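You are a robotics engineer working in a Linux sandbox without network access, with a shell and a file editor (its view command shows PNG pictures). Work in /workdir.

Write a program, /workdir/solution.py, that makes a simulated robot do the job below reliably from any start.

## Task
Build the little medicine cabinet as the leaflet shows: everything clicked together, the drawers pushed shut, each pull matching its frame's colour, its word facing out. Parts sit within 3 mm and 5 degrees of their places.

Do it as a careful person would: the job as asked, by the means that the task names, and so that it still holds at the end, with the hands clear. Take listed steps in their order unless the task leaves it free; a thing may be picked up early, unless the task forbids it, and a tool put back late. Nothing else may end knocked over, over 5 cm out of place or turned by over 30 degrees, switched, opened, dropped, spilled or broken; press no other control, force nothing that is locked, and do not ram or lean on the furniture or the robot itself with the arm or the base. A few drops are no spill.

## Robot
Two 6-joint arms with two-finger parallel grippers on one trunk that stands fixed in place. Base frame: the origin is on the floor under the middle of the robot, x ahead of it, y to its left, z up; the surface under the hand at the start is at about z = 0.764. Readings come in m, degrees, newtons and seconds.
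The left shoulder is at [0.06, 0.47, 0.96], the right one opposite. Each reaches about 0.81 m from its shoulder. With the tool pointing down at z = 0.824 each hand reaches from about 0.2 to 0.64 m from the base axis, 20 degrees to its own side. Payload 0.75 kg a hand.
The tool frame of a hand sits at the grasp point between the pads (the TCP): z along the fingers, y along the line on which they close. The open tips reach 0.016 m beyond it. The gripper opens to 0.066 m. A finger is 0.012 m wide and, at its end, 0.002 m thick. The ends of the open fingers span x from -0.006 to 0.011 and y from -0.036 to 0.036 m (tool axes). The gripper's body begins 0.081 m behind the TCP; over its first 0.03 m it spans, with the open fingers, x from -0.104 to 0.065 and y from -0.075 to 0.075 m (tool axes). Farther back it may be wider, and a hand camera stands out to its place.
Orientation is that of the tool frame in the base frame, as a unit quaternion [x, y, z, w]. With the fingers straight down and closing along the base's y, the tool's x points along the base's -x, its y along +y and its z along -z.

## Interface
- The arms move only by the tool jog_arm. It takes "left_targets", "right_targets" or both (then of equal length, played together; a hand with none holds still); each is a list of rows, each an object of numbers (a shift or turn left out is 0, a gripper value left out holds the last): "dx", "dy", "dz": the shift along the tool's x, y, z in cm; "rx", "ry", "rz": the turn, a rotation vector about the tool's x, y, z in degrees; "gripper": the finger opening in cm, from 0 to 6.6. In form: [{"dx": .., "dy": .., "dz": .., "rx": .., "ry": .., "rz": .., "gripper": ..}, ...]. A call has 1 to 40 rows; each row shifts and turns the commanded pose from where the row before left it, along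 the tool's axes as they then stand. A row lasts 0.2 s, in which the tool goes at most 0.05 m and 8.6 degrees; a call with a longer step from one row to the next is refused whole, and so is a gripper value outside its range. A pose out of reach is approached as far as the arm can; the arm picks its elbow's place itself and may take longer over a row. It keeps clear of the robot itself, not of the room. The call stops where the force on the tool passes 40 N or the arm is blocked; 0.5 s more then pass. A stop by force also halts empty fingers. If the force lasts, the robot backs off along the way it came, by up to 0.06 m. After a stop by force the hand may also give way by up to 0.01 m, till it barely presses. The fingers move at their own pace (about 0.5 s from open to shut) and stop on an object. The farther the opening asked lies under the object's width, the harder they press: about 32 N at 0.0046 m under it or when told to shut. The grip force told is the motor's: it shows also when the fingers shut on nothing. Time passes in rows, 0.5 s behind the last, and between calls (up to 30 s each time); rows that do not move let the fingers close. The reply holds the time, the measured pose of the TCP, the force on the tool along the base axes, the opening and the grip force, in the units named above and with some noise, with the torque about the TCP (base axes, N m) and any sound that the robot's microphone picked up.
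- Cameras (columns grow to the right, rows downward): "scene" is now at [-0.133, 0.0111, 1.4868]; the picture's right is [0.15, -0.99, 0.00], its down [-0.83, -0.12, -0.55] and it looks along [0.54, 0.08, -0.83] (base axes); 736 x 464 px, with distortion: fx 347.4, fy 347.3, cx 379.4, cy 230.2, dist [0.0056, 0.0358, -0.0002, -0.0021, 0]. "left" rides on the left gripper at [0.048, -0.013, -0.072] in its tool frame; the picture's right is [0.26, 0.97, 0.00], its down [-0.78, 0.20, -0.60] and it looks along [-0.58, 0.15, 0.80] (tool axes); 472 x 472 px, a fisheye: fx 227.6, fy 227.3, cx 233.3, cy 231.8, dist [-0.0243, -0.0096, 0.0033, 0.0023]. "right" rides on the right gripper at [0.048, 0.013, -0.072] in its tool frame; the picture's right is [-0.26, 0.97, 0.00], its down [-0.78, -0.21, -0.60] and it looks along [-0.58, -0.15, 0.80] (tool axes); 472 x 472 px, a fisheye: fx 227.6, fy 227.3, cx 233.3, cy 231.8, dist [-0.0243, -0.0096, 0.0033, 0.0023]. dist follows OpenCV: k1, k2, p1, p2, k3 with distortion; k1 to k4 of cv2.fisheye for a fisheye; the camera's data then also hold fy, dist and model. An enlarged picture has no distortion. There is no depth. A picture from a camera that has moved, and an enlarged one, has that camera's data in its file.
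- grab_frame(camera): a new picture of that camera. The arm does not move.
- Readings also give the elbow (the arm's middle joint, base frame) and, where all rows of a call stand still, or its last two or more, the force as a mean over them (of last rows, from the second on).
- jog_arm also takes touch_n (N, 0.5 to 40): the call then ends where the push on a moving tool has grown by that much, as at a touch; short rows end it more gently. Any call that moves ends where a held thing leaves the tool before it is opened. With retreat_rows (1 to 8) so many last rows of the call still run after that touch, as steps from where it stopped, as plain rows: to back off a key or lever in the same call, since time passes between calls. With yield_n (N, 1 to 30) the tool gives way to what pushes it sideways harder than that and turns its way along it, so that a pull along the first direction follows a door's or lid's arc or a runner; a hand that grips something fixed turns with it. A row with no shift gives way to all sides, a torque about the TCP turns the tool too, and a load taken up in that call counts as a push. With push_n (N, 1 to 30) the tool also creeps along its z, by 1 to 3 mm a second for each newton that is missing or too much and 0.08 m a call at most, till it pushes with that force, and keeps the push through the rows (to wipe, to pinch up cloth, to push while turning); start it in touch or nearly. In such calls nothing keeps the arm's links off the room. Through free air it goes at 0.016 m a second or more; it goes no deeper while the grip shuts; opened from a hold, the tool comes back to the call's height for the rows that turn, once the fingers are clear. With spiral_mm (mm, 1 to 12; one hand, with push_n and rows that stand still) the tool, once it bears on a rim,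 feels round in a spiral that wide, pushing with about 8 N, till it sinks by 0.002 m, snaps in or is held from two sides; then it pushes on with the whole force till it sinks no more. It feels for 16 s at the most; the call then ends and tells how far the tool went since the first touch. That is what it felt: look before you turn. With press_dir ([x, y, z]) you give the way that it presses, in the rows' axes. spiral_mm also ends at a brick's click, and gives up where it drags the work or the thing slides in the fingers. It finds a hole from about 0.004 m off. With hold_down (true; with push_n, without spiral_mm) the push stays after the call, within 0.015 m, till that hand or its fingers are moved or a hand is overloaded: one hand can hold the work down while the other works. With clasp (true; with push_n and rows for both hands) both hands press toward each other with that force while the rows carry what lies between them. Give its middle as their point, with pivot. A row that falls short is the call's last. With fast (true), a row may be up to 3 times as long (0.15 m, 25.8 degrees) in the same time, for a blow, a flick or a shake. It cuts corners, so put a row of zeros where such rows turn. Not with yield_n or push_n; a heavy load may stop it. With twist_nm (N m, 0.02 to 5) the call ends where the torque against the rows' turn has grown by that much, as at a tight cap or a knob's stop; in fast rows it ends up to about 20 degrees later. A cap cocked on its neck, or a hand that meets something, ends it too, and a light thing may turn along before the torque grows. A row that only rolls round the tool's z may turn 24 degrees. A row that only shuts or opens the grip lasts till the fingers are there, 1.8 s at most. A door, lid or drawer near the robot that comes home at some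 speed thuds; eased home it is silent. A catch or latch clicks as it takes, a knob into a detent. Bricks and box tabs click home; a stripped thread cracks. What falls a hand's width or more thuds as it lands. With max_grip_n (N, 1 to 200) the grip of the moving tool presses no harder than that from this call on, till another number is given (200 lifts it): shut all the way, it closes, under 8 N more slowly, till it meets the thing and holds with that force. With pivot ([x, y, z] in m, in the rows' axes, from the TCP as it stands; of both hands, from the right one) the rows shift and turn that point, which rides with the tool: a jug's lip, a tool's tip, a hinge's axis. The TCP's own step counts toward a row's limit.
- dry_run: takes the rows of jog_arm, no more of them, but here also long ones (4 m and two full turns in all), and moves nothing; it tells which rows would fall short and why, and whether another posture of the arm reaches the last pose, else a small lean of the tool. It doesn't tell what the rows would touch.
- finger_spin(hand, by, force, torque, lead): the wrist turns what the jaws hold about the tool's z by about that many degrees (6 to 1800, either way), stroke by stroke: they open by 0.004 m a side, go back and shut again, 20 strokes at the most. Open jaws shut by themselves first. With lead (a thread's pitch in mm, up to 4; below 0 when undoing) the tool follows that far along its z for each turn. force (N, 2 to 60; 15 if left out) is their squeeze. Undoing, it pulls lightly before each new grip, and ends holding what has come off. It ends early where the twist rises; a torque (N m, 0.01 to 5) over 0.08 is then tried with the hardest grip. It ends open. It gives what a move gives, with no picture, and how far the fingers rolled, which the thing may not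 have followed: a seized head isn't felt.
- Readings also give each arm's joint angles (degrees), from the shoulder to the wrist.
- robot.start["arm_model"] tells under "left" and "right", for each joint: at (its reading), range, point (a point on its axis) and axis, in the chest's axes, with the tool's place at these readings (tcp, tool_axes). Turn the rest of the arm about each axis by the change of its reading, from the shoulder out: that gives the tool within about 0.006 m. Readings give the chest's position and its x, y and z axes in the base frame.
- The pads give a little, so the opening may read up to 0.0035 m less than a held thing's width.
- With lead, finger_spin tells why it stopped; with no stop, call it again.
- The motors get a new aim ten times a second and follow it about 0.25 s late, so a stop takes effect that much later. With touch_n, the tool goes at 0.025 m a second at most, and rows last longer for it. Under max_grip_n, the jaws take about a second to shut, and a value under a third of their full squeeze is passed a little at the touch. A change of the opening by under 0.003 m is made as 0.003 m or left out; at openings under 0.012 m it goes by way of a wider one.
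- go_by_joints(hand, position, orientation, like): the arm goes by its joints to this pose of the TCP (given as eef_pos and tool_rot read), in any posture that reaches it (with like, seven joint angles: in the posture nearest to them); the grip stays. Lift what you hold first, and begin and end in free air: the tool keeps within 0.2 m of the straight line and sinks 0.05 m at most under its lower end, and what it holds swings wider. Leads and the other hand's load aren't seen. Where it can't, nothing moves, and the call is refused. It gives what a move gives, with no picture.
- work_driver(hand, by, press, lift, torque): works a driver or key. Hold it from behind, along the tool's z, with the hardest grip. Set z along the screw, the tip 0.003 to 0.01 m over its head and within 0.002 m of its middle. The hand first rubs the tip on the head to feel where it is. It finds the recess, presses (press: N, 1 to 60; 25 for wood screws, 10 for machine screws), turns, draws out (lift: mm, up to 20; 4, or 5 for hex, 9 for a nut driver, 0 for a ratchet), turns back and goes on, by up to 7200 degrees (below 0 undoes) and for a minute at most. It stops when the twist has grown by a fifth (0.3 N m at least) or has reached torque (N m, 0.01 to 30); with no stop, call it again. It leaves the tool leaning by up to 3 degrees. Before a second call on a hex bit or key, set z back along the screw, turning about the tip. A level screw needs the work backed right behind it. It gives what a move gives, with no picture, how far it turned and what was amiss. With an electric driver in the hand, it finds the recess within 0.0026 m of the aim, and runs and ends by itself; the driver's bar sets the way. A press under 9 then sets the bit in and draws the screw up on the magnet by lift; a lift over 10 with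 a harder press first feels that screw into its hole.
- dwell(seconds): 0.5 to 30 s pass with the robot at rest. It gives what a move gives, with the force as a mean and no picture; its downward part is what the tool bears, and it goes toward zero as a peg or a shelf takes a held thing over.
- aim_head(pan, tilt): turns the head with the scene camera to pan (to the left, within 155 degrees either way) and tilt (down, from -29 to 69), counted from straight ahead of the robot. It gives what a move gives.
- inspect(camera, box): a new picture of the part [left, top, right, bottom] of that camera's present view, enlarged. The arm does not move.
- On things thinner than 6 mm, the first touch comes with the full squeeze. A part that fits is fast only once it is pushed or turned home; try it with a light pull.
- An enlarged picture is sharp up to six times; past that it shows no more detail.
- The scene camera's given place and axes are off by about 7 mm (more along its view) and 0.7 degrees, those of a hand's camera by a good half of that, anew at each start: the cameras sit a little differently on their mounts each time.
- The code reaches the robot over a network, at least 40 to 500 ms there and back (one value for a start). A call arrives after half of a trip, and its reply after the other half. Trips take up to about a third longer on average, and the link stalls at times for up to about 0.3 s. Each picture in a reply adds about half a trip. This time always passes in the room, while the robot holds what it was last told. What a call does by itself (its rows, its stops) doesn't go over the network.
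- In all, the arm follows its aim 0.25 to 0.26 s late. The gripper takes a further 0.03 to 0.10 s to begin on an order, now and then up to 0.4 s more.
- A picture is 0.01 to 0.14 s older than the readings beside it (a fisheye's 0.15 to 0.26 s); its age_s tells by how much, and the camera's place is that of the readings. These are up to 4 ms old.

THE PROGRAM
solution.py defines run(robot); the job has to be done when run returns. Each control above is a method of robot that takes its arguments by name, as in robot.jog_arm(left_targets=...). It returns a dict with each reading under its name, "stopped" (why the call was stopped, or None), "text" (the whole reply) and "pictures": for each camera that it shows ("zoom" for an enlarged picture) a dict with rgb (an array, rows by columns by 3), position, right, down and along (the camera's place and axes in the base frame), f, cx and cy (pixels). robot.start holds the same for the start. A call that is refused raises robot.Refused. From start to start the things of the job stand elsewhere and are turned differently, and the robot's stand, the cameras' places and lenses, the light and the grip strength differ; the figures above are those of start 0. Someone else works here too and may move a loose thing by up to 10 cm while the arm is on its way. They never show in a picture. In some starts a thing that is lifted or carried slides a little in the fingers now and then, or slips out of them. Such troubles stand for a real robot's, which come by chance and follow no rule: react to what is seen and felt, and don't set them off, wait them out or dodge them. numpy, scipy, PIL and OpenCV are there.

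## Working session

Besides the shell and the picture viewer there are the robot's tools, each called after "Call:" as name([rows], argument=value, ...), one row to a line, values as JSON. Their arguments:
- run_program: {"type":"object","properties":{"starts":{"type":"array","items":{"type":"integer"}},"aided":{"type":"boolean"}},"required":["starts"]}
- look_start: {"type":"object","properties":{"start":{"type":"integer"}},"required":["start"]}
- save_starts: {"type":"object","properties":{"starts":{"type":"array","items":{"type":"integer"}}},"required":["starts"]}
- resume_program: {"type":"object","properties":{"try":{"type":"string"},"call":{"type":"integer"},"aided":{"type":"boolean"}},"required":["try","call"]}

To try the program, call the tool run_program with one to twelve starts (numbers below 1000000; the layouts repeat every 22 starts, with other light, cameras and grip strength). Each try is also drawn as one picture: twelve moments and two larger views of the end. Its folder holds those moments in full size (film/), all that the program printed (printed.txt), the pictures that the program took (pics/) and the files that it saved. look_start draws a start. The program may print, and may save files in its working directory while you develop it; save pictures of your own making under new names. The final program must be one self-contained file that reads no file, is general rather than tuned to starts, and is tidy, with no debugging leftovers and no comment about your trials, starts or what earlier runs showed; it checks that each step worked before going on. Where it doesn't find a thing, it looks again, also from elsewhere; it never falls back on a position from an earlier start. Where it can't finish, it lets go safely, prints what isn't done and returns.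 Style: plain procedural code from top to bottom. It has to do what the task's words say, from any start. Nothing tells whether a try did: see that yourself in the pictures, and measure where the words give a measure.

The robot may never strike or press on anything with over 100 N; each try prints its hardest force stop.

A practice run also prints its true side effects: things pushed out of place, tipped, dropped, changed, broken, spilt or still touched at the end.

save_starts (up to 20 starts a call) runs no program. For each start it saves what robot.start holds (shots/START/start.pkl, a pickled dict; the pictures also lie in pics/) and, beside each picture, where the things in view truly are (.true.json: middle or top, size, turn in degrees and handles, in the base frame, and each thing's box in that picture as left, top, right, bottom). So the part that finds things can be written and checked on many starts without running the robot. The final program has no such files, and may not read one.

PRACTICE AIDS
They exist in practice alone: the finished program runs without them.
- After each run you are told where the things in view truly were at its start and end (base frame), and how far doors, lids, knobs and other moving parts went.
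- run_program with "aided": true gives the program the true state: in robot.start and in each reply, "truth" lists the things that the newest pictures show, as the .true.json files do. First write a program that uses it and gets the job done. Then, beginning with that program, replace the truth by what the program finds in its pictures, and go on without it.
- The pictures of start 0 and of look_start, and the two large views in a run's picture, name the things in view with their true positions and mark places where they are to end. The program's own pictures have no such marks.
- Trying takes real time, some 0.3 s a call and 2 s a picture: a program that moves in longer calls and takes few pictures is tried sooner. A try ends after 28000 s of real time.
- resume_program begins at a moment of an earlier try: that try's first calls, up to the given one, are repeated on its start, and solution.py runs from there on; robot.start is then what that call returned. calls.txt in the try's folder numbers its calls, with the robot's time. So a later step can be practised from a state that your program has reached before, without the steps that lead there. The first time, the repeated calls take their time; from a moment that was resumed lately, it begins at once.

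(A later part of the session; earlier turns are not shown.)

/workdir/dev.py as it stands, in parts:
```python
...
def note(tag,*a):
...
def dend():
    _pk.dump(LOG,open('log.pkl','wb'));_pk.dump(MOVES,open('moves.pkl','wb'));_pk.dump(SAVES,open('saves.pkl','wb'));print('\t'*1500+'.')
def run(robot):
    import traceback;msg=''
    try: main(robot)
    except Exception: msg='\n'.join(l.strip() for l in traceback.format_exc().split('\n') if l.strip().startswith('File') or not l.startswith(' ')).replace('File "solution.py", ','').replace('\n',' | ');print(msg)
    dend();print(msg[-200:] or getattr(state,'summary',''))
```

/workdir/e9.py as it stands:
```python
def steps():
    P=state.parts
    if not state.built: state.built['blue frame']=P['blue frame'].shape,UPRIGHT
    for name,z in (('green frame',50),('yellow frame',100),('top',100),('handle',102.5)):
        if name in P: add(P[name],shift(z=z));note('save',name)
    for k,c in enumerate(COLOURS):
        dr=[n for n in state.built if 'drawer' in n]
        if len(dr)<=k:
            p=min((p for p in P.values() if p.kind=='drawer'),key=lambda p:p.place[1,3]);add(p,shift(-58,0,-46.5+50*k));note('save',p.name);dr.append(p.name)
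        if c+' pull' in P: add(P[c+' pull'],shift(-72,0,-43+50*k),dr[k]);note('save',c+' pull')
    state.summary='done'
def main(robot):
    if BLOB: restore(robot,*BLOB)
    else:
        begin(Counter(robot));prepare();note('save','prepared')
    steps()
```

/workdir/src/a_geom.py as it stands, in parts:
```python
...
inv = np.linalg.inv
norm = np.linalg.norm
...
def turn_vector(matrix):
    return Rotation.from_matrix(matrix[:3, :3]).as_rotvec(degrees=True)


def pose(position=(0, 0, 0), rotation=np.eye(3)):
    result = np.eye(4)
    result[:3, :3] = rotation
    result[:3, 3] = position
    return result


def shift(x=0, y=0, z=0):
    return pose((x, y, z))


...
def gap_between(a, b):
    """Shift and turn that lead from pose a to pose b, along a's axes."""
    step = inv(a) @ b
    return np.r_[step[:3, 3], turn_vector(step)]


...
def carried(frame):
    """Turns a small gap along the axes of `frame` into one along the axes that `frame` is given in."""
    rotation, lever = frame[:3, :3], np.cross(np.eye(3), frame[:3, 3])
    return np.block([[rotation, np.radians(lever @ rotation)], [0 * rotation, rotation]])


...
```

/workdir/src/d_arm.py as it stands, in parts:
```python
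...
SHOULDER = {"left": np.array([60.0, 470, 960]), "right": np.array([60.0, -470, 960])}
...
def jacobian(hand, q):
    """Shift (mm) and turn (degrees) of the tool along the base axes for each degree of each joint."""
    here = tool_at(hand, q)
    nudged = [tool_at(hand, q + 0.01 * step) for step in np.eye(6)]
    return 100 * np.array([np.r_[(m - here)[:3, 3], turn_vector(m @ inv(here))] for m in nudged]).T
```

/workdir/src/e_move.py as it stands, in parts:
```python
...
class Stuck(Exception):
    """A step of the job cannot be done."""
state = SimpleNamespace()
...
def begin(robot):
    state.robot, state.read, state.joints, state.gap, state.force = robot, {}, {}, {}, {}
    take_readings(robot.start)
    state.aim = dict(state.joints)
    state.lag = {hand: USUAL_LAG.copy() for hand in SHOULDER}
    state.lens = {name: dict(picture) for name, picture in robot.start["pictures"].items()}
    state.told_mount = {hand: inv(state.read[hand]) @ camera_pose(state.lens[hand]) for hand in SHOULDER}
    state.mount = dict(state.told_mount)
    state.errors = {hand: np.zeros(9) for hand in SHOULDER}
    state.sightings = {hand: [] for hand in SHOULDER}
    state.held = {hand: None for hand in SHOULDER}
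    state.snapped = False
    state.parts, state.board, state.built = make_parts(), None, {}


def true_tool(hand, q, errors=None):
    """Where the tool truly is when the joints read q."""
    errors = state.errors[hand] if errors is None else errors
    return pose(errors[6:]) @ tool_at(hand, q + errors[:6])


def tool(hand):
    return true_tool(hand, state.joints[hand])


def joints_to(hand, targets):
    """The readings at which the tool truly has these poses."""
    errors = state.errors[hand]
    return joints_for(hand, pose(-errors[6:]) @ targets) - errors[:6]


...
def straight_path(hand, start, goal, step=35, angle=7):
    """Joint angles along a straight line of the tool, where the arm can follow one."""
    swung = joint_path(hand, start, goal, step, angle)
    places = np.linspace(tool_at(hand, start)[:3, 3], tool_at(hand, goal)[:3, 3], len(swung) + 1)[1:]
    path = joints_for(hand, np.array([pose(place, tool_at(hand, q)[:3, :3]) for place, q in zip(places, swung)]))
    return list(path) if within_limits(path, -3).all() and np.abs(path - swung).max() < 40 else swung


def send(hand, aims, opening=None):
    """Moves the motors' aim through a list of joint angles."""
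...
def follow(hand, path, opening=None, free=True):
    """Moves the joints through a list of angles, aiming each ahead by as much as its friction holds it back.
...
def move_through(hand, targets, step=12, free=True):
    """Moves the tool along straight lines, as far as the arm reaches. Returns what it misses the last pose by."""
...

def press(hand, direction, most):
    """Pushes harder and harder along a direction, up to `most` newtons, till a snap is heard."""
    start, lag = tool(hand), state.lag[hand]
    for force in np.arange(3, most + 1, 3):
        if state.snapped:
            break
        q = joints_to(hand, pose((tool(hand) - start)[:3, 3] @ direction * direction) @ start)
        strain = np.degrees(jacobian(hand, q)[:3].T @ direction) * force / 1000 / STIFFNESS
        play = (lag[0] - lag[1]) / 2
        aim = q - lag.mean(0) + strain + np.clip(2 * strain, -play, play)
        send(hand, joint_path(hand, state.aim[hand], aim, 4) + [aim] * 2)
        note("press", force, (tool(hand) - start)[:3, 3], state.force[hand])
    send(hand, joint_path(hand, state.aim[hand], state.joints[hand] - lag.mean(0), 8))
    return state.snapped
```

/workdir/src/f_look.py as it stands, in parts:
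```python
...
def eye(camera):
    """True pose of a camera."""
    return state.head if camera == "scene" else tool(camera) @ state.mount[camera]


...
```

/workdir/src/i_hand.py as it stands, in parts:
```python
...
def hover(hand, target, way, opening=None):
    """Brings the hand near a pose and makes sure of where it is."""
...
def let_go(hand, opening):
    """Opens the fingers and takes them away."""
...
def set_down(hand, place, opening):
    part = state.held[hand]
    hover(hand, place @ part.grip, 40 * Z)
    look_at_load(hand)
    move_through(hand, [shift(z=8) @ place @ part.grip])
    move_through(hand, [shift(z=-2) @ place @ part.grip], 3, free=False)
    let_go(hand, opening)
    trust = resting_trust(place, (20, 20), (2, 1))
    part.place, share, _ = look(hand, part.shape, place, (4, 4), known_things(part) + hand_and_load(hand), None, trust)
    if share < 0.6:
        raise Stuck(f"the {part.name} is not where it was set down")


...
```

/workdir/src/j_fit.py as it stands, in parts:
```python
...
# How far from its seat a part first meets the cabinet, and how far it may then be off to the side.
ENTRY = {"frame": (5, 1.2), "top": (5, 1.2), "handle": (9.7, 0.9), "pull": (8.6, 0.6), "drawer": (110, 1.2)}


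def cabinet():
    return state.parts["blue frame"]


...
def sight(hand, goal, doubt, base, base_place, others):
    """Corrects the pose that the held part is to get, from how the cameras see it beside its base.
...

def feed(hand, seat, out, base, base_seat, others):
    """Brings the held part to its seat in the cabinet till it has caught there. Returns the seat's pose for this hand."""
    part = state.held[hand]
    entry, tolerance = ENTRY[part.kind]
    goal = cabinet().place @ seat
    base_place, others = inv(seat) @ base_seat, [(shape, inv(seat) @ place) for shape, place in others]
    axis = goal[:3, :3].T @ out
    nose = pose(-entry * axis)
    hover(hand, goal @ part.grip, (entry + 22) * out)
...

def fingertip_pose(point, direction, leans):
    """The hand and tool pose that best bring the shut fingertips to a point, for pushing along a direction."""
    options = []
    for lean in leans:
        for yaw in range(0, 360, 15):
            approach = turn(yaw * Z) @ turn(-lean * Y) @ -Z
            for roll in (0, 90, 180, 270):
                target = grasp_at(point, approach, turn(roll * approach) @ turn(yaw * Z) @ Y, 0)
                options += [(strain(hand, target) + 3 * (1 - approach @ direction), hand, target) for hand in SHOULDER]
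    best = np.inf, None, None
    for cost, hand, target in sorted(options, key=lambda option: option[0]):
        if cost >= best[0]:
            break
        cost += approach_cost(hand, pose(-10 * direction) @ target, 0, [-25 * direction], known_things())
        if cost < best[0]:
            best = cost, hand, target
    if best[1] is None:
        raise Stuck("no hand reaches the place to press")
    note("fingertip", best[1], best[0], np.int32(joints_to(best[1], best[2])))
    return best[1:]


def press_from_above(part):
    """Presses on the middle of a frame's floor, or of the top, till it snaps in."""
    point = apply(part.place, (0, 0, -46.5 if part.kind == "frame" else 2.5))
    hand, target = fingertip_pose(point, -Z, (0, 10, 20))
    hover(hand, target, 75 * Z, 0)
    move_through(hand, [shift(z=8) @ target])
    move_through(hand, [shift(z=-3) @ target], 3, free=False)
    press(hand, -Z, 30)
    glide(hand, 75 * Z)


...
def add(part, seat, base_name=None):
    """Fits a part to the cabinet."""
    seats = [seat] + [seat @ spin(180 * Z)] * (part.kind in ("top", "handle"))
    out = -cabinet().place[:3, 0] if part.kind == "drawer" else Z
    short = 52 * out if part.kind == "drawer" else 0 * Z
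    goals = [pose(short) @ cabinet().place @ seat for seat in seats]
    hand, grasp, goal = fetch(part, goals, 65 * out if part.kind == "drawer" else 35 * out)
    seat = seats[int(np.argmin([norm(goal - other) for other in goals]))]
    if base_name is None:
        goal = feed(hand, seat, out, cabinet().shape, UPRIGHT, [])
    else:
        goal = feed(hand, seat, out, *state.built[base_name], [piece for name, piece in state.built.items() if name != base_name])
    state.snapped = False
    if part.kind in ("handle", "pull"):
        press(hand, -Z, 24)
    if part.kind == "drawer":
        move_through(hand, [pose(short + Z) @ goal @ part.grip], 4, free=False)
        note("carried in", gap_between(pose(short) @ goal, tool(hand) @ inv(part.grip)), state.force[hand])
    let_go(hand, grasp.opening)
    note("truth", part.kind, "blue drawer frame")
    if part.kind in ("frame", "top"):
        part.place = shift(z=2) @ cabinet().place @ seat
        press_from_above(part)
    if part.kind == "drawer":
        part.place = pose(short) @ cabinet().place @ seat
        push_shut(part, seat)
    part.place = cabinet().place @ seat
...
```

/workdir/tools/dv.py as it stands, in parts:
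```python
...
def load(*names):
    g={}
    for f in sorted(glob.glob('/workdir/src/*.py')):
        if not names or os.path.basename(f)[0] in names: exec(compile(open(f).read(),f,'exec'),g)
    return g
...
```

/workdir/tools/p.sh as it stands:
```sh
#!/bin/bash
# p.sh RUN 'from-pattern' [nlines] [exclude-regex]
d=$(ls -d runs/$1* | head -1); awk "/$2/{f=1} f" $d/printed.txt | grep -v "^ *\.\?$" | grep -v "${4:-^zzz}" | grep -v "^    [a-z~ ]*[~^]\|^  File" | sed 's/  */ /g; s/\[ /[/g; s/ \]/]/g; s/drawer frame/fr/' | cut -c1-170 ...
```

```bash
cd /workdir; python3 - <<'E'
s=open('/workdir/dev.py').read()
s=s.replace(";print('\\t'*1500+'.')","")
s=s.replace("    import traceback;msg=''\n","    import traceback,sys,io;msg='';out=sys.stdout;sys.stdout=buf=io.StringIO()\n")
s=s.replace("    dend();print(","    sys.stdout=out;open('log.txt','w').write(buf.getvalue());dend();print(")
open('/workdir/dev.py','w').write(s)
E
tail -6 dev.py; cp runs/021_start3/printed.txt runs/021_start3/log.txt; sed -i 's/printed.txt/log.txt/' tools/p.sh; tools/p.sh 021 "plan yellow" 75 "travel\|errors\|~\|sight\|true blue"
```

```text
    _pk.dump(LOG,open('log.pkl','wb'));_pk.dump(MOVES,open('moves.pkl','wb'));_pk.dump(SAVES,open('saves.pkl','wb'))
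def run(robot):
    import traceback,sys,io;msg='';out=sys.stdout;sys.stdout=buf=io.StringIO()
    try: main(robot)
    except Exception: msg='\n'.join(l.strip() for l in traceback.format_exc().split('\n') if l.strip().startswith('File') or not l.startswith(' ')).replace('File "solution.py", ','').replace('\n',' | ');print(msg)
    sys.stdout=out;open('log.txt','w').write(buf.getvalue());dend();print(msg[-200:] or getattr(state,'summary',''))
 . plan yellow frame 1 0.01 2 [('left', [518, 571, 821], [13, 32, 89, -2, 59, 12]), ('left', [462, 277, 922], [-25, 20, 88, -2, 72, -25])]
 . at [-2.06 -2.64 0.63] [0.46 0.28 -0.09]
 . at [-1.42 -2.54 -1.24] [0.39 0.05 0.11]
 . at [-0.53 -2.4 -0.08] [0.49 0.39 0.09]
 . at [-0.39 -0.76 -1.8] [0.05 0.04 0.11]
 . gap 3.0
 . at [-2.33 -1.4 -5.76] [0.47 1.17 -0.08]
 . grip [0.32 -0.55 1. -0.99 0.61 0.39]
 . at [1.27 0.95 0.05] [-0.35 -0.21 -0.03]
 . miss [1.21 0.82 4.86 0.33 -0.09 0.06]
 true yellow fr [0.45, 0.221, 0.91] -90.0 0
 . at [4.25 0.24 5.8] [0.27 -1.22 -0.13]
 . went on [4.29 0.26 -0.03 -0.26 -1.22 0.13] [2. -1. 13.]
 true yellow fr [0.454, 0.221, 0.905] -90.0 1
 . at [0.23 1.04 0.69] [-0.33 -0.09 0.05]
 . miss [0.17 1.18 5.55 0.07 -0.34 -0.04]
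 true yellow fr [0.45, 0.222, 0.911] -90.0 0
 . at [3.63 0.58 5.84] [0.3 -1.25 -0.26]
 . went on [3.79 0.59 0.03 -0.29 -1.25 0.26] [0.5 0.1 12.4]
 true yellow fr [0.454, 0.221, 0.905] -90.0 1
 . at [0.88 1.1 -1.44] [-0.2 0.23 0.03]
 . miss [0.71 0.97 3.16 0.31 -0.05 0.26]
 true yellow fr [0.45, 0.222, 0.909] -90.0 1
 . at [4.4 0.31 5.29] [0.17 -1.18 -0.33]
 . went on [4.63 0.33 -0.64 -0.16 -1.18 0.33] [2.4 -0.9 13.2]
 true yellow fr [0.455, 0.221, 0.905] -90.0 1
 . at [0.26 0.82 -1.08] [-0.43 0.29 -0.16]
 . miss [0.23 0.81 3.53 0.39 -0.03 0.18]
 true yellow fr [0.45, 0.222, 0.909] -90.0 1
 . at [3.89 -0.05 5.42] [0.09 -1.16 -0.25]
 . went on [4.05 -0.04 -0.58 -0.08 -1.17 0.25] [1.7 0.9 11.]
 true yellow fr [0.454, 0.221, 0.905] -90.0 1
 . at [-0.16 1.37 -2.83] [-0.39 0.2 -0.18]
 . miss [-0.2 1.56 1.98 0.39 0.05 0.19]
 true yellow fr [0.449, 0.222, 0.908] -90.0 1
 . at [3.27 0.1 5.67] [0.21 -1.2 -0.38]
 . went on [3.55 0.11 -0.22 -0.2 -1.2 0.38] [0.1 1.5 7.7]
 true yellow fr [0.454, 0.221, 0.905] -90.0 1
 . at [-0.39 0.4 -1.58] [-0.28 0.17 0.02]
 . miss [-0.23 0.19 3.3 0.23 -0.02 0.01]
 true yellow fr [0.449, 0.221, 0.909] -90.0 0
 . at [3.78 -1.18 5.83] [0.36 -1.15 0.02]
 . went on [3.7 -1.14 0.09 -0.36 -1.15 -0.02] [2.5 -0.6 7.6]
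 true yellow fr [0.454, 0.219, 0.906] -91.0 1
 . at [1.23 -0.1 -1.78] [-0.11 -0.13 -0.02]
 . miss [0.5 0.45 3.07 0.09 -0.17 -0.24]
 true yellow fr [0.451, 0.221, 0.909] -90.0 0
 . at [4.18 -0.75 5.49] [0.4 -1.31 -0.29]
 . went on [4.37 -0.73 -0.23 -0.39 -1.32 0.29] [2.5 -0.1 7.6]
 true yellow fr [0.455, 0.219, 0.905] -90.0 2
 . at [0.92 -0.34 -0.57] [0.13 -0.05 0.11]
 . miss [0.66 0.03 4.4 0.03 -0.24 -0.35]
 true yellow fr [0.451, 0.22, 0.91] -90.0 0
 . at [3.04 -0.44 6.03] [0.24 -1.05 -0.41]
 . went on [3.37 -0.45 0.17 -0.22 -1.05 0.41] [-1.2 1.9 5.4]
 true yellow fr [0.454, 0.219, 0.906] -89.0 1
 . at [-0.82 0.96 -3.01] [-0.25 0.21 -0.11]
 . miss [-0.7 1.04 1.94 0.3 0.23 -0.03]
 true yellow fr [0.449, 0.221, 0.907] -90.0 0
 . at [2.85 -0.22 6.12] [0.29 -0.91 -0.17]
 . went on [2.95 -0.23 0.33 -0.28 -0.91 0.17] [1.8 0.1 6.3]
 true yellow fr [0.454, 0.219, 0.906] -89.0 1
 . at [0.09 0.45 -0.98] [-0.08 0. 0.13]
 . miss [-0.25 0.51 3.92 0.02 -0.05 -0.12]
 true yellow fr [0.451, 0.22, 0.909] -90.0 0
 . at [3.2 0.13 5.86] [0.36 -1.19 -0.41]
 . went on [3.51 0.11 0.12 -0.35 -1.19 0.41] [2.1 0.4 5.8]
 true yellow fr [0.455, 0.219, 0.905] -89.0 1
Traceback (most recent call last): | line 1470, in run | line 1489, in main | line 1478, in steps | line 1397, in add | line 1326, in feed | <run_path>.Stuck: the yellow 
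back (most recent call last): | line 1470, in run | line 1489, in main | line 1478, in steps | line 1397, in add | line 1326, in feed | <run_path>.Stuck: the yellow frame
```

```bash
cd /workdir
python3 - <<'E'
s=open('src/e_move.py').read()
a=s.index('def press')
s=s[:a]+'''def slopes_at(hand, point):
    """The jacobian of a point that rides with the tool."""
    here = tool(hand)
    return carried(pose((here - here @ point)[:3, 3])) @ jacobian(hand, state.joints[hand] + state.errors[hand][:6])


def turn_joint(hand, joint, angle, lag, rows=1, ease=True):
    """Turns one joint while friction holds the others still."""
    rest, one = state.joints[hand] - state.lag[hand].mean(0), np.eye(6)[joint]
    ahead = state.lag[hand][:, joint].mean() - lag
    aims = [rest + one * (ahead + angle * min(row / rows, 1)) for row in range(1, rows + 3)]
    send(hand, aims + [rest + one * angle] * ease)


def above(hand, target, height):
    """Joint angles from which the shoulder alone lowers the tool by that height into a pose."""
    q = joints_to(hand, target)
    return q + np.eye(6)[1] * height / jacobian(hand, q)[2, 1]


def line_up(hand, target, point, fine):
    """Nudges one joint at a time till the shoulder alone would lower a point of the tool to where it is at the target."""
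    weight, lag = np.array([1, 1, 0, 0.5, 0.5, 0.5]), state.lag[hand].copy()
    for _ in range(12):
        here, goal, slopes = tool(hand) @ point, target @ point, slopes_at(hand, point)
        level = np.eye(6) - np.outer(slopes[:, 1], np.eye(6)[2]) / slopes[2, 1]
        miss = weight * (level @ np.r_[(goal - here)[:3, 3], turn_vector(goal @ inv(here))])
        note("line up", miss / np.maximum(weight, 0.1), (here - goal)[2, 3])
        if norm(miss[:3]) < fine and norm(miss[3:]) < 0.5:
            return True
        slopes = weight[:, None] * (level @ slopes)
        size = (slopes ** 2).sum(0) + 1e-6
        angles = miss @ slopes / size
        joint = np.argmax((angles ** 2 - 0.05 ** 2) * size - 1e3 * np.eye(6)[1])
        side, wanted = int(angles[joint] > 0), state.joints[hand][joint] + angles[joint]
        turn_joint(hand, joint, angles[joint], lag[side, joint])
        lag[side, joint] += 0.6 * (state.joints[hand][joint] - wanted)
    return False


def lower(hand, depth):
    """Lowers the tool by the shoulder alone, which keeps it from skidding when it meets something."""
    turn_joint(hand, 1, -depth / jacobian(hand, state.joints[hand])[2, 1], state.lag[hand][1, 1], int(depth / 2) + 1, False)


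'''+s[a:]
open('src/e_move.py','w').write(s)

s=open('src/j_fit.py').read()
a=s.index("def feed");b=s.index("def fingertip_pose")
s=s[:a]+'''def drop_in(hand, goal, base):
    """Lowers the held part onto its base till it has caught there."""
    part = state.held[hand]
    entry, fine = ENTRY[part.kind]
    hover(hand, goal @ part.grip, (entry + 22) * Z)
    goal, doubt = sight(hand, goal, UNSURE, *base)
    for _ in range(8):
        start = above(hand, shift(z=entry) @ goal @ part.grip, 5)
        follow(hand, straight_path(hand, state.joints[hand], joints_to(hand, shift(z=entry + 14) @ goal @ part.grip), 8))
        follow(hand, straight_path(hand, state.joints[hand], start, 4))
        goal, doubt = sight(hand, goal, doubt, *base)
        foot = inv(part.grip) @ shift(z=-50 * (part.kind == "frame"))
        line_up(hand, shift(z=entry) @ goal @ part.grip, foot, fine)
        note("truth", part.name.split()[0], "blue drawer frame")
        lower(hand, (tool(hand) @ inv(part.grip) - goal)[2, 3] - entry + 6)
        miss = gap_between(shift(z=entry) @ goal, tool(hand) @ inv(part.grip))
        note("lowered", miss, state.force[hand])
        note("truth", part.name.split()[0], "blue drawer frame")
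        if miss[2] < -(2 if entry < 6 else 3):
            return
        doubt = doubt + UNSURE / 4
    raise Stuck(f"the {part.name} does not go into its place")


def slide_in(hand, goal, short):
    """Carries the held drawer into its frame, till it is `short` of being shut."""
    part, base = state.held[hand], (cabinet().shape, inv(goal) @ cabinet().place, [])
    goal = goal @ shift(z=1.8)
    base = (base[0], shift(z=-1.8) @ base[1], [])
    hover(hand, goal @ shift(x=-130) @ part.grip, 4 * Z)
    goal, doubt = sight(hand, goal, UNSURE, *base)
    for _ in range(8):
        move_through(hand, [goal @ shift(x=x) @ part.grip for x in (-128, -115)], 5)
        goal, doubt = sight(hand, goal, doubt, *base)
        miss = gap_between(goal @ shift(x=-5), tool(hand) @ inv(part.grip) @ shift(x=110))
        note("miss", miss)
        if np.abs(miss[1:3]).max() > 1.5 or norm(miss[3:]) > 1.5:
            continue
        move_through(hand, [goal @ shift(x=-102) @ part.grip], 2, free=False)
        note("truth", "small drawer", "blue drawer frame")
        move_through(hand, [goal @ shift(x=-short) @ part.grip], 4, free=False)
        note("truth", "small drawer", "blue drawer frame")
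        return
    raise Stuck(f"the {part.name} does not go into its frame")


'''+s[b:]
s=s.replace('''ENTRY = {"frame": (5, 1.2), "top": (5, 1.2), "handle": (9.7, 0.9), "pull": (8.6, 0.6), "drawer": (110, 1.2)}
''','''ENTRY = {"frame": (5.3, 0.7), "top": (5, 0.7), "handle": (9.7, 0.6), "pull": (8.6, 0.4)}
UNSURE = np.diag(np.array([2, 2, 1, 0.4, 0.4, 0.7]) ** 2)
''')
a=s.index("    if base_name is None:");b=s.index("    let_go(hand, grasp.opening)")
s=s[:a]+'''    state.snapped = False
    if part.kind == "drawer":
        slide_in(hand, cabinet().place @ seat, 52)
    elif part.kind == "pull":
        others = [(shape, inv(seat) @ place) for name, (shape, place) in state.built.items() if name != base_name]
        drop_in(hand, goal, (state.built[base_name][0], inv(seat) @ state.built[base_name][1], others))
    else:
        drop_in(hand, goal, (cabinet().shape, inv(seat), []))
    if part.kind in ("handle", "pull"):
        press(hand, -Z, 24)
'''+s[b:]
s=s.replace('''    move_through(hand, [shift(z=-3) @ target], 3, free=False)
''','''    lower(hand, (tool(hand) - target)[2, 3] + 3)
''')
open('src/j_fit.py','w').write(s)
s=open('src/i_hand.py').read()
s=s.replace('''    move_through(hand, [shift(z=8) @ place @ part.grip])
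    move_through(hand, [shift(z=-2) @ place @ part.grip], 3, free=False)
''','''    follow(hand, straight_path(hand, state.joints[hand], above(hand, place @ part.grip, 5), 8))
    lower(hand, (tool(hand) @ inv(part.grip) - place)[2, 3] + 2)
''')
open('src/i_hand.py','w').write(s)
E
grep "^==" runs/021_start3/log.txt; python3 - <<'E'
import pickle;print(pickle.load(open('/workdir/runs/021_start3/saves.pkl','rb')).keys())
E
```

```text
== prepared call 33 t=80
== green frame call 63 t=0
dict_keys([33, 63])
```

```bash
cd /workdir && ls && wc -l src/*.py dev.py e9.py && cat mk.sh
```

```text
__pycache__
blob.py
dev.py
dev_old.py
e1.py
e10.py
e11.py
e2.py
e3.py
e4.py
e5.py
e6.py
e7.py
e8.py
e9.py
mk.sh
out
pics
runs
shots
solution.py
src
src_old
start0
tools
xlib.py
   68 src/a_geom.py
  136 src/b_shapes.py
  235 src/c_see.py
   53 src/d_arm.py
  186 src/e_move.py
  102 src/f_look.py
  167 src/g_find.py
  209 src/h_plan.py
  127 src/i_hand.py
  194 src/j_fit.py
   50 dev.py
   16 e9.py
 1543 total
#!/bin/bash
cd /workdir; cat $(ls src/*.py | grep -v z_) dev.py "$@" > solution.py; python3 -m py_compile solution.py
```

```bash
cd /workdir && cat src/a_geom.py src/b_shapes.py
```

```text
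from functools import cache
from types import SimpleNamespace

import cv2
import numpy as np
from scipy.optimize import least_squares
from scipy.spatial import ConvexHull
from scipy.spatial.transform import Rotation

# Lengths are in mm and angles in degrees; poses are 4 x 4 matrices.
X, Y, Z = np.eye(3)
UPRIGHT = np.eye(4)
inv = np.linalg.inv
norm = np.linalg.norm


# ---------------------------------------------------------------- poses

def turn(vector):
    return Rotation.from_rotvec(vector, degrees=True).as_matrix()


def turn_vector(matrix):
    return Rotation.from_matrix(matrix[:3, :3]).as_rotvec(degrees=True)


def pose(position=(0, 0, 0), rotation=np.eye(3)):
    result = np.eye(4)
    result[:3, :3] = rotation
    result[:3, 3] = position
    return result


def shift(x=0, y=0, z=0):
    return pose((x, y, z))


def spin(vector):
    return pose(rotation=turn(vector))


def apply(frame, points):
    return np.asarray(points, float) @ frame[:3, :3].T + frame[:3, 3]


def unit(vectors):
    return vectors / np.maximum(norm(vectors, axis=-1, keepdims=True), 1e-12)


def gap_between(a, b):
    """Shift and turn that lead from pose a to pose b, along a's axes."""
    step = inv(a) @ b
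    return np.r_[step[:3, 3], turn_vector(step)]


def moved(frame, gap):
    return frame @ pose(gap[:3], turn(gap[3:]))


def carried(frame):
    """Turns a small gap along the axes of `frame` into one along the axes that `frame` is given in."""
    rotation, lever = frame[:3, :3], np.cross(np.eye(3), frame[:3, 3])
    return np.block([[rotation, np.radians(lever @ rotation)], [0 * rotation, rotation]])


def heading(frame):
    return np.degrees(np.arctan2(frame[1, 0] - frame[0, 1], frame[0, 0] + frame[1, 1]))


# ---------------------------------------------------------------- shapes of the parts
# A part's x points to the cabinet's back, its y to the left and its z up.

def block(x, y, z):
    return [(a, b, c) for a in x for b in y for c in z]


def post(y, rings, x=0.0):
    angles = np.radians(np.arange(0, 360, 18))
    return [(x + r * np.cos(a), y + r * np.sin(a), z) for r, z in rings for a in angles]


def make_shape(colour, pieces, spacing):
    """Convex pieces (corners, edge radius) -> their planes, and samples of the outer edges."""
    solids, samples = [], []
    for corners, radius in pieces:
        hull = ConvexHull(np.array(corners, float))
        planes = hull.equations
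        solids.append(np.unique(planes.round(5) + 0.0, axis=0))
        for face, neighbours in enumerate(hull.neighbors):
            for k, other in enumerate(neighbours):
                if other < face or planes[face, :3] @ planes[other, :3] > 0.9999:
                    continue
                a, b = hull.points[np.delete(hull.simplices[face], k)]
                count = max(1, round(norm(b - a) / spacing))
                for s in (np.arange(count) + 0.5) / count:
                    samples.append(np.r_[a + s * (b - a), unit(b - a), planes[face, :3], planes[other, :3], radius])
    samples = np.array(samples)
    point, along, first = samples[:, 0:3], samples[:, 3:6], samples[:, 6:9]
    angles = np.radians(np.arange(7.5, 360, 15))[:, None, None]
    ring = np.cos(angles) * first + np.sin(angles) * np.cross(along, first)
    probes = point + 0.1 * ring
    filled = np.any([(probes @ s[:, :3].T + s[:, 3] < 0).all(-1) for s in solids], axis=0)
    count = filled.sum(0)
    smooth = (first * samples[:, 9:12]).sum(1) > 0.9
    keep = (count < 22) & ((count != 12) | smooth)
    samples[count >= 12, 12] = 0
    outward = unit((ring * ~filled[..., None]).sum(0))
    samples = np.c_[samples, outward, smooth][keep]
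    return {"solids": solids, "colours": [colour] * len(solids), "edges": samples,
            "corners": [np.array(corners, float) for corners, _ in pieces]}


def frame_shape(colour):
    """Origin: the middle of the rim."""
    pieces = [block((-58, 58), (side * 52, side * 56), (-46.5, 0)) for side in (-1, 1)]
    pieces += [block((54, 58), (-52, 52), (-46.5, 0)),
               block((-58, -54), (-52, 52), (-6, 0)),
               block((-58, 58), (-56, 56), (-49.6, -46.5))]
    return make_shape(colour, [(piece, 1.0) for piece in pieces], 4)


def top_shape():
    """Origin: the middle of the face that rests on the upper frame."""
    pieces = [(block((-58, 58), (side * 51.7, side * 56), (2.5, 16)), 0.6) for side in (-1, 1)]
    pieces += [(block((side * 53.7, side * 58), (-51.7, 51.7), (2.5, 16)), 0.6) for side in (-1, 1)]
    pieces += [(block((-58, 58), (-56, 56), (0.2, 2.5)), 0.6)]
    pieces += [(post(side * 28, [(3.7, 2.5), (3.7, 11.2), (3, 12.2)]), 0) for side in (-1, 1)]
    return make_shape("white", pieces, 4)


def drawer_shape():
    """Origin: the middle of the front's lower edge, on its inner face."""
    pieces = [(block((-3.3, 0), (-55, 55), (0, 42)), 0.6),
              (block((-23, -3.3), (-20, 20), (0.6, 3.5)), 0.6),
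              (block((0, 107.3), (-48.2, 48.2), (0, 3)), 0),
              (block((107.3, 110.2), (-48.2, 48.2), (3, 33.3)), 0)]
    pieces += [(block((0, 106.5), (side * 48.2, side * 51), (0, 36.7)) + block([110.2], [side * 48.2], (0, 36.7)), 0)
               for side in (-1, 1)]
    pieces += [(post(side * 11, [(3, 3.5), (3, 7), (2.2, 12.1)], -14), 0) for side in (-1, 1)]
    return make_shape("white", pieces, 4)


def handle_shape():
    """Origin: between the feet."""
    pieces = [(block((-7.5, 7.5), (-38, 38), (29.2, 42)), 2.3)]
    pieces += [(post(side * 28, [(7.85, 0), (7.85, 31)]), 0) for side in (-1, 1)]
    return make_shape("red", pieces, 2)


def pull_shape(colour):
    """Origin: between the holes. The word is on the front."""
    return make_shape(colour, [(block((-8, 8), (-21, 21), (0, 21.2)), 0.9)], 1.2)


@cache
def finger_shape(opening):
    """The fingers' ends in the tool's frame."""
    outline = [(-1, 0, 16), (9, 0, 16), (-1, 1.6, 16), (9, 1.6, 16),
               (-13.6, 3.4, -20), (16.6, 3.4, -20), (16, 17.3, -20), (-13.6, 17.3, -20)]
    pieces = [([(x, side * (opening / 2 + y), z) for x, y, z in outline], 0) for side in (-1, 1)]
    shape = make_shape("black", pieces, 1.0)
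    shape["edges"] = shape["edges"][shape["edges"][:, 2] > -12]
    return shape


@cache
def hand_shape(opening):
    """The fingers and, with a margin round them, the rail, wrist and cameras, in the tool's frame."""
    tip = block((-1, 9), (0, 2), [16]) + block((-14, 17), (0, 18), [-20])
    root = tip[4:] + block((-25, 25), (0, 31), [-55]) + block((-22, 22), (-10, 20), [-81])
    pieces = [[(x, side * (opening / 2 + y), z) for x, y, z in piece] for piece in (tip, root) for side in (-1, 1)]
    pieces += [block((-29, 29), (-80, 80), (-115, -76)),
               block((-36, 36), (-38, 38), (-225, -115)),
               block((-108, -29), (-28, 28), (-140, -89)),
               block((29, 67), (-28, 28), (-100, -64))]
    return make_shape("black", [(piece, 0) for piece in pieces], 7)


def join(parts):
    """One shape from several (shape, pose) pairs."""
    whole = {"solids": [], "colours": [], "edges": [], "corners": []}
    for shape, place in parts:
        whole["solids"] += [planes @ inv(place) for planes in shape["solids"]]
        whole["colours"] += shape["colours"]
        whole["corners"] += [apply(place, corners) for corners in shape["corners"]]
        edges = shape["edges"].copy()
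        for i in (0, 3, 6, 9, 13):
            edges[:, i:i + 3] = edges[:, i:i + 3] @ place[:3, :3].T
        edges[:, :3] += place[:3, 3]
        whole["edges"].append(edges)
    whole["edges"] = np.concatenate(whole["edges"])
    return whole


def middle_of(shape):
    corners = np.concatenate(shape["corners"])
    return (corners.min(0) + corners.max(0)) / 2


def around(shape, place, margin):
    """Corners of a box round the shape."""
    corners = np.concatenate(shape["corners"])
    return apply(place, block(*zip(corners.min(0) - margin, corners.max(0) + margin)))
```

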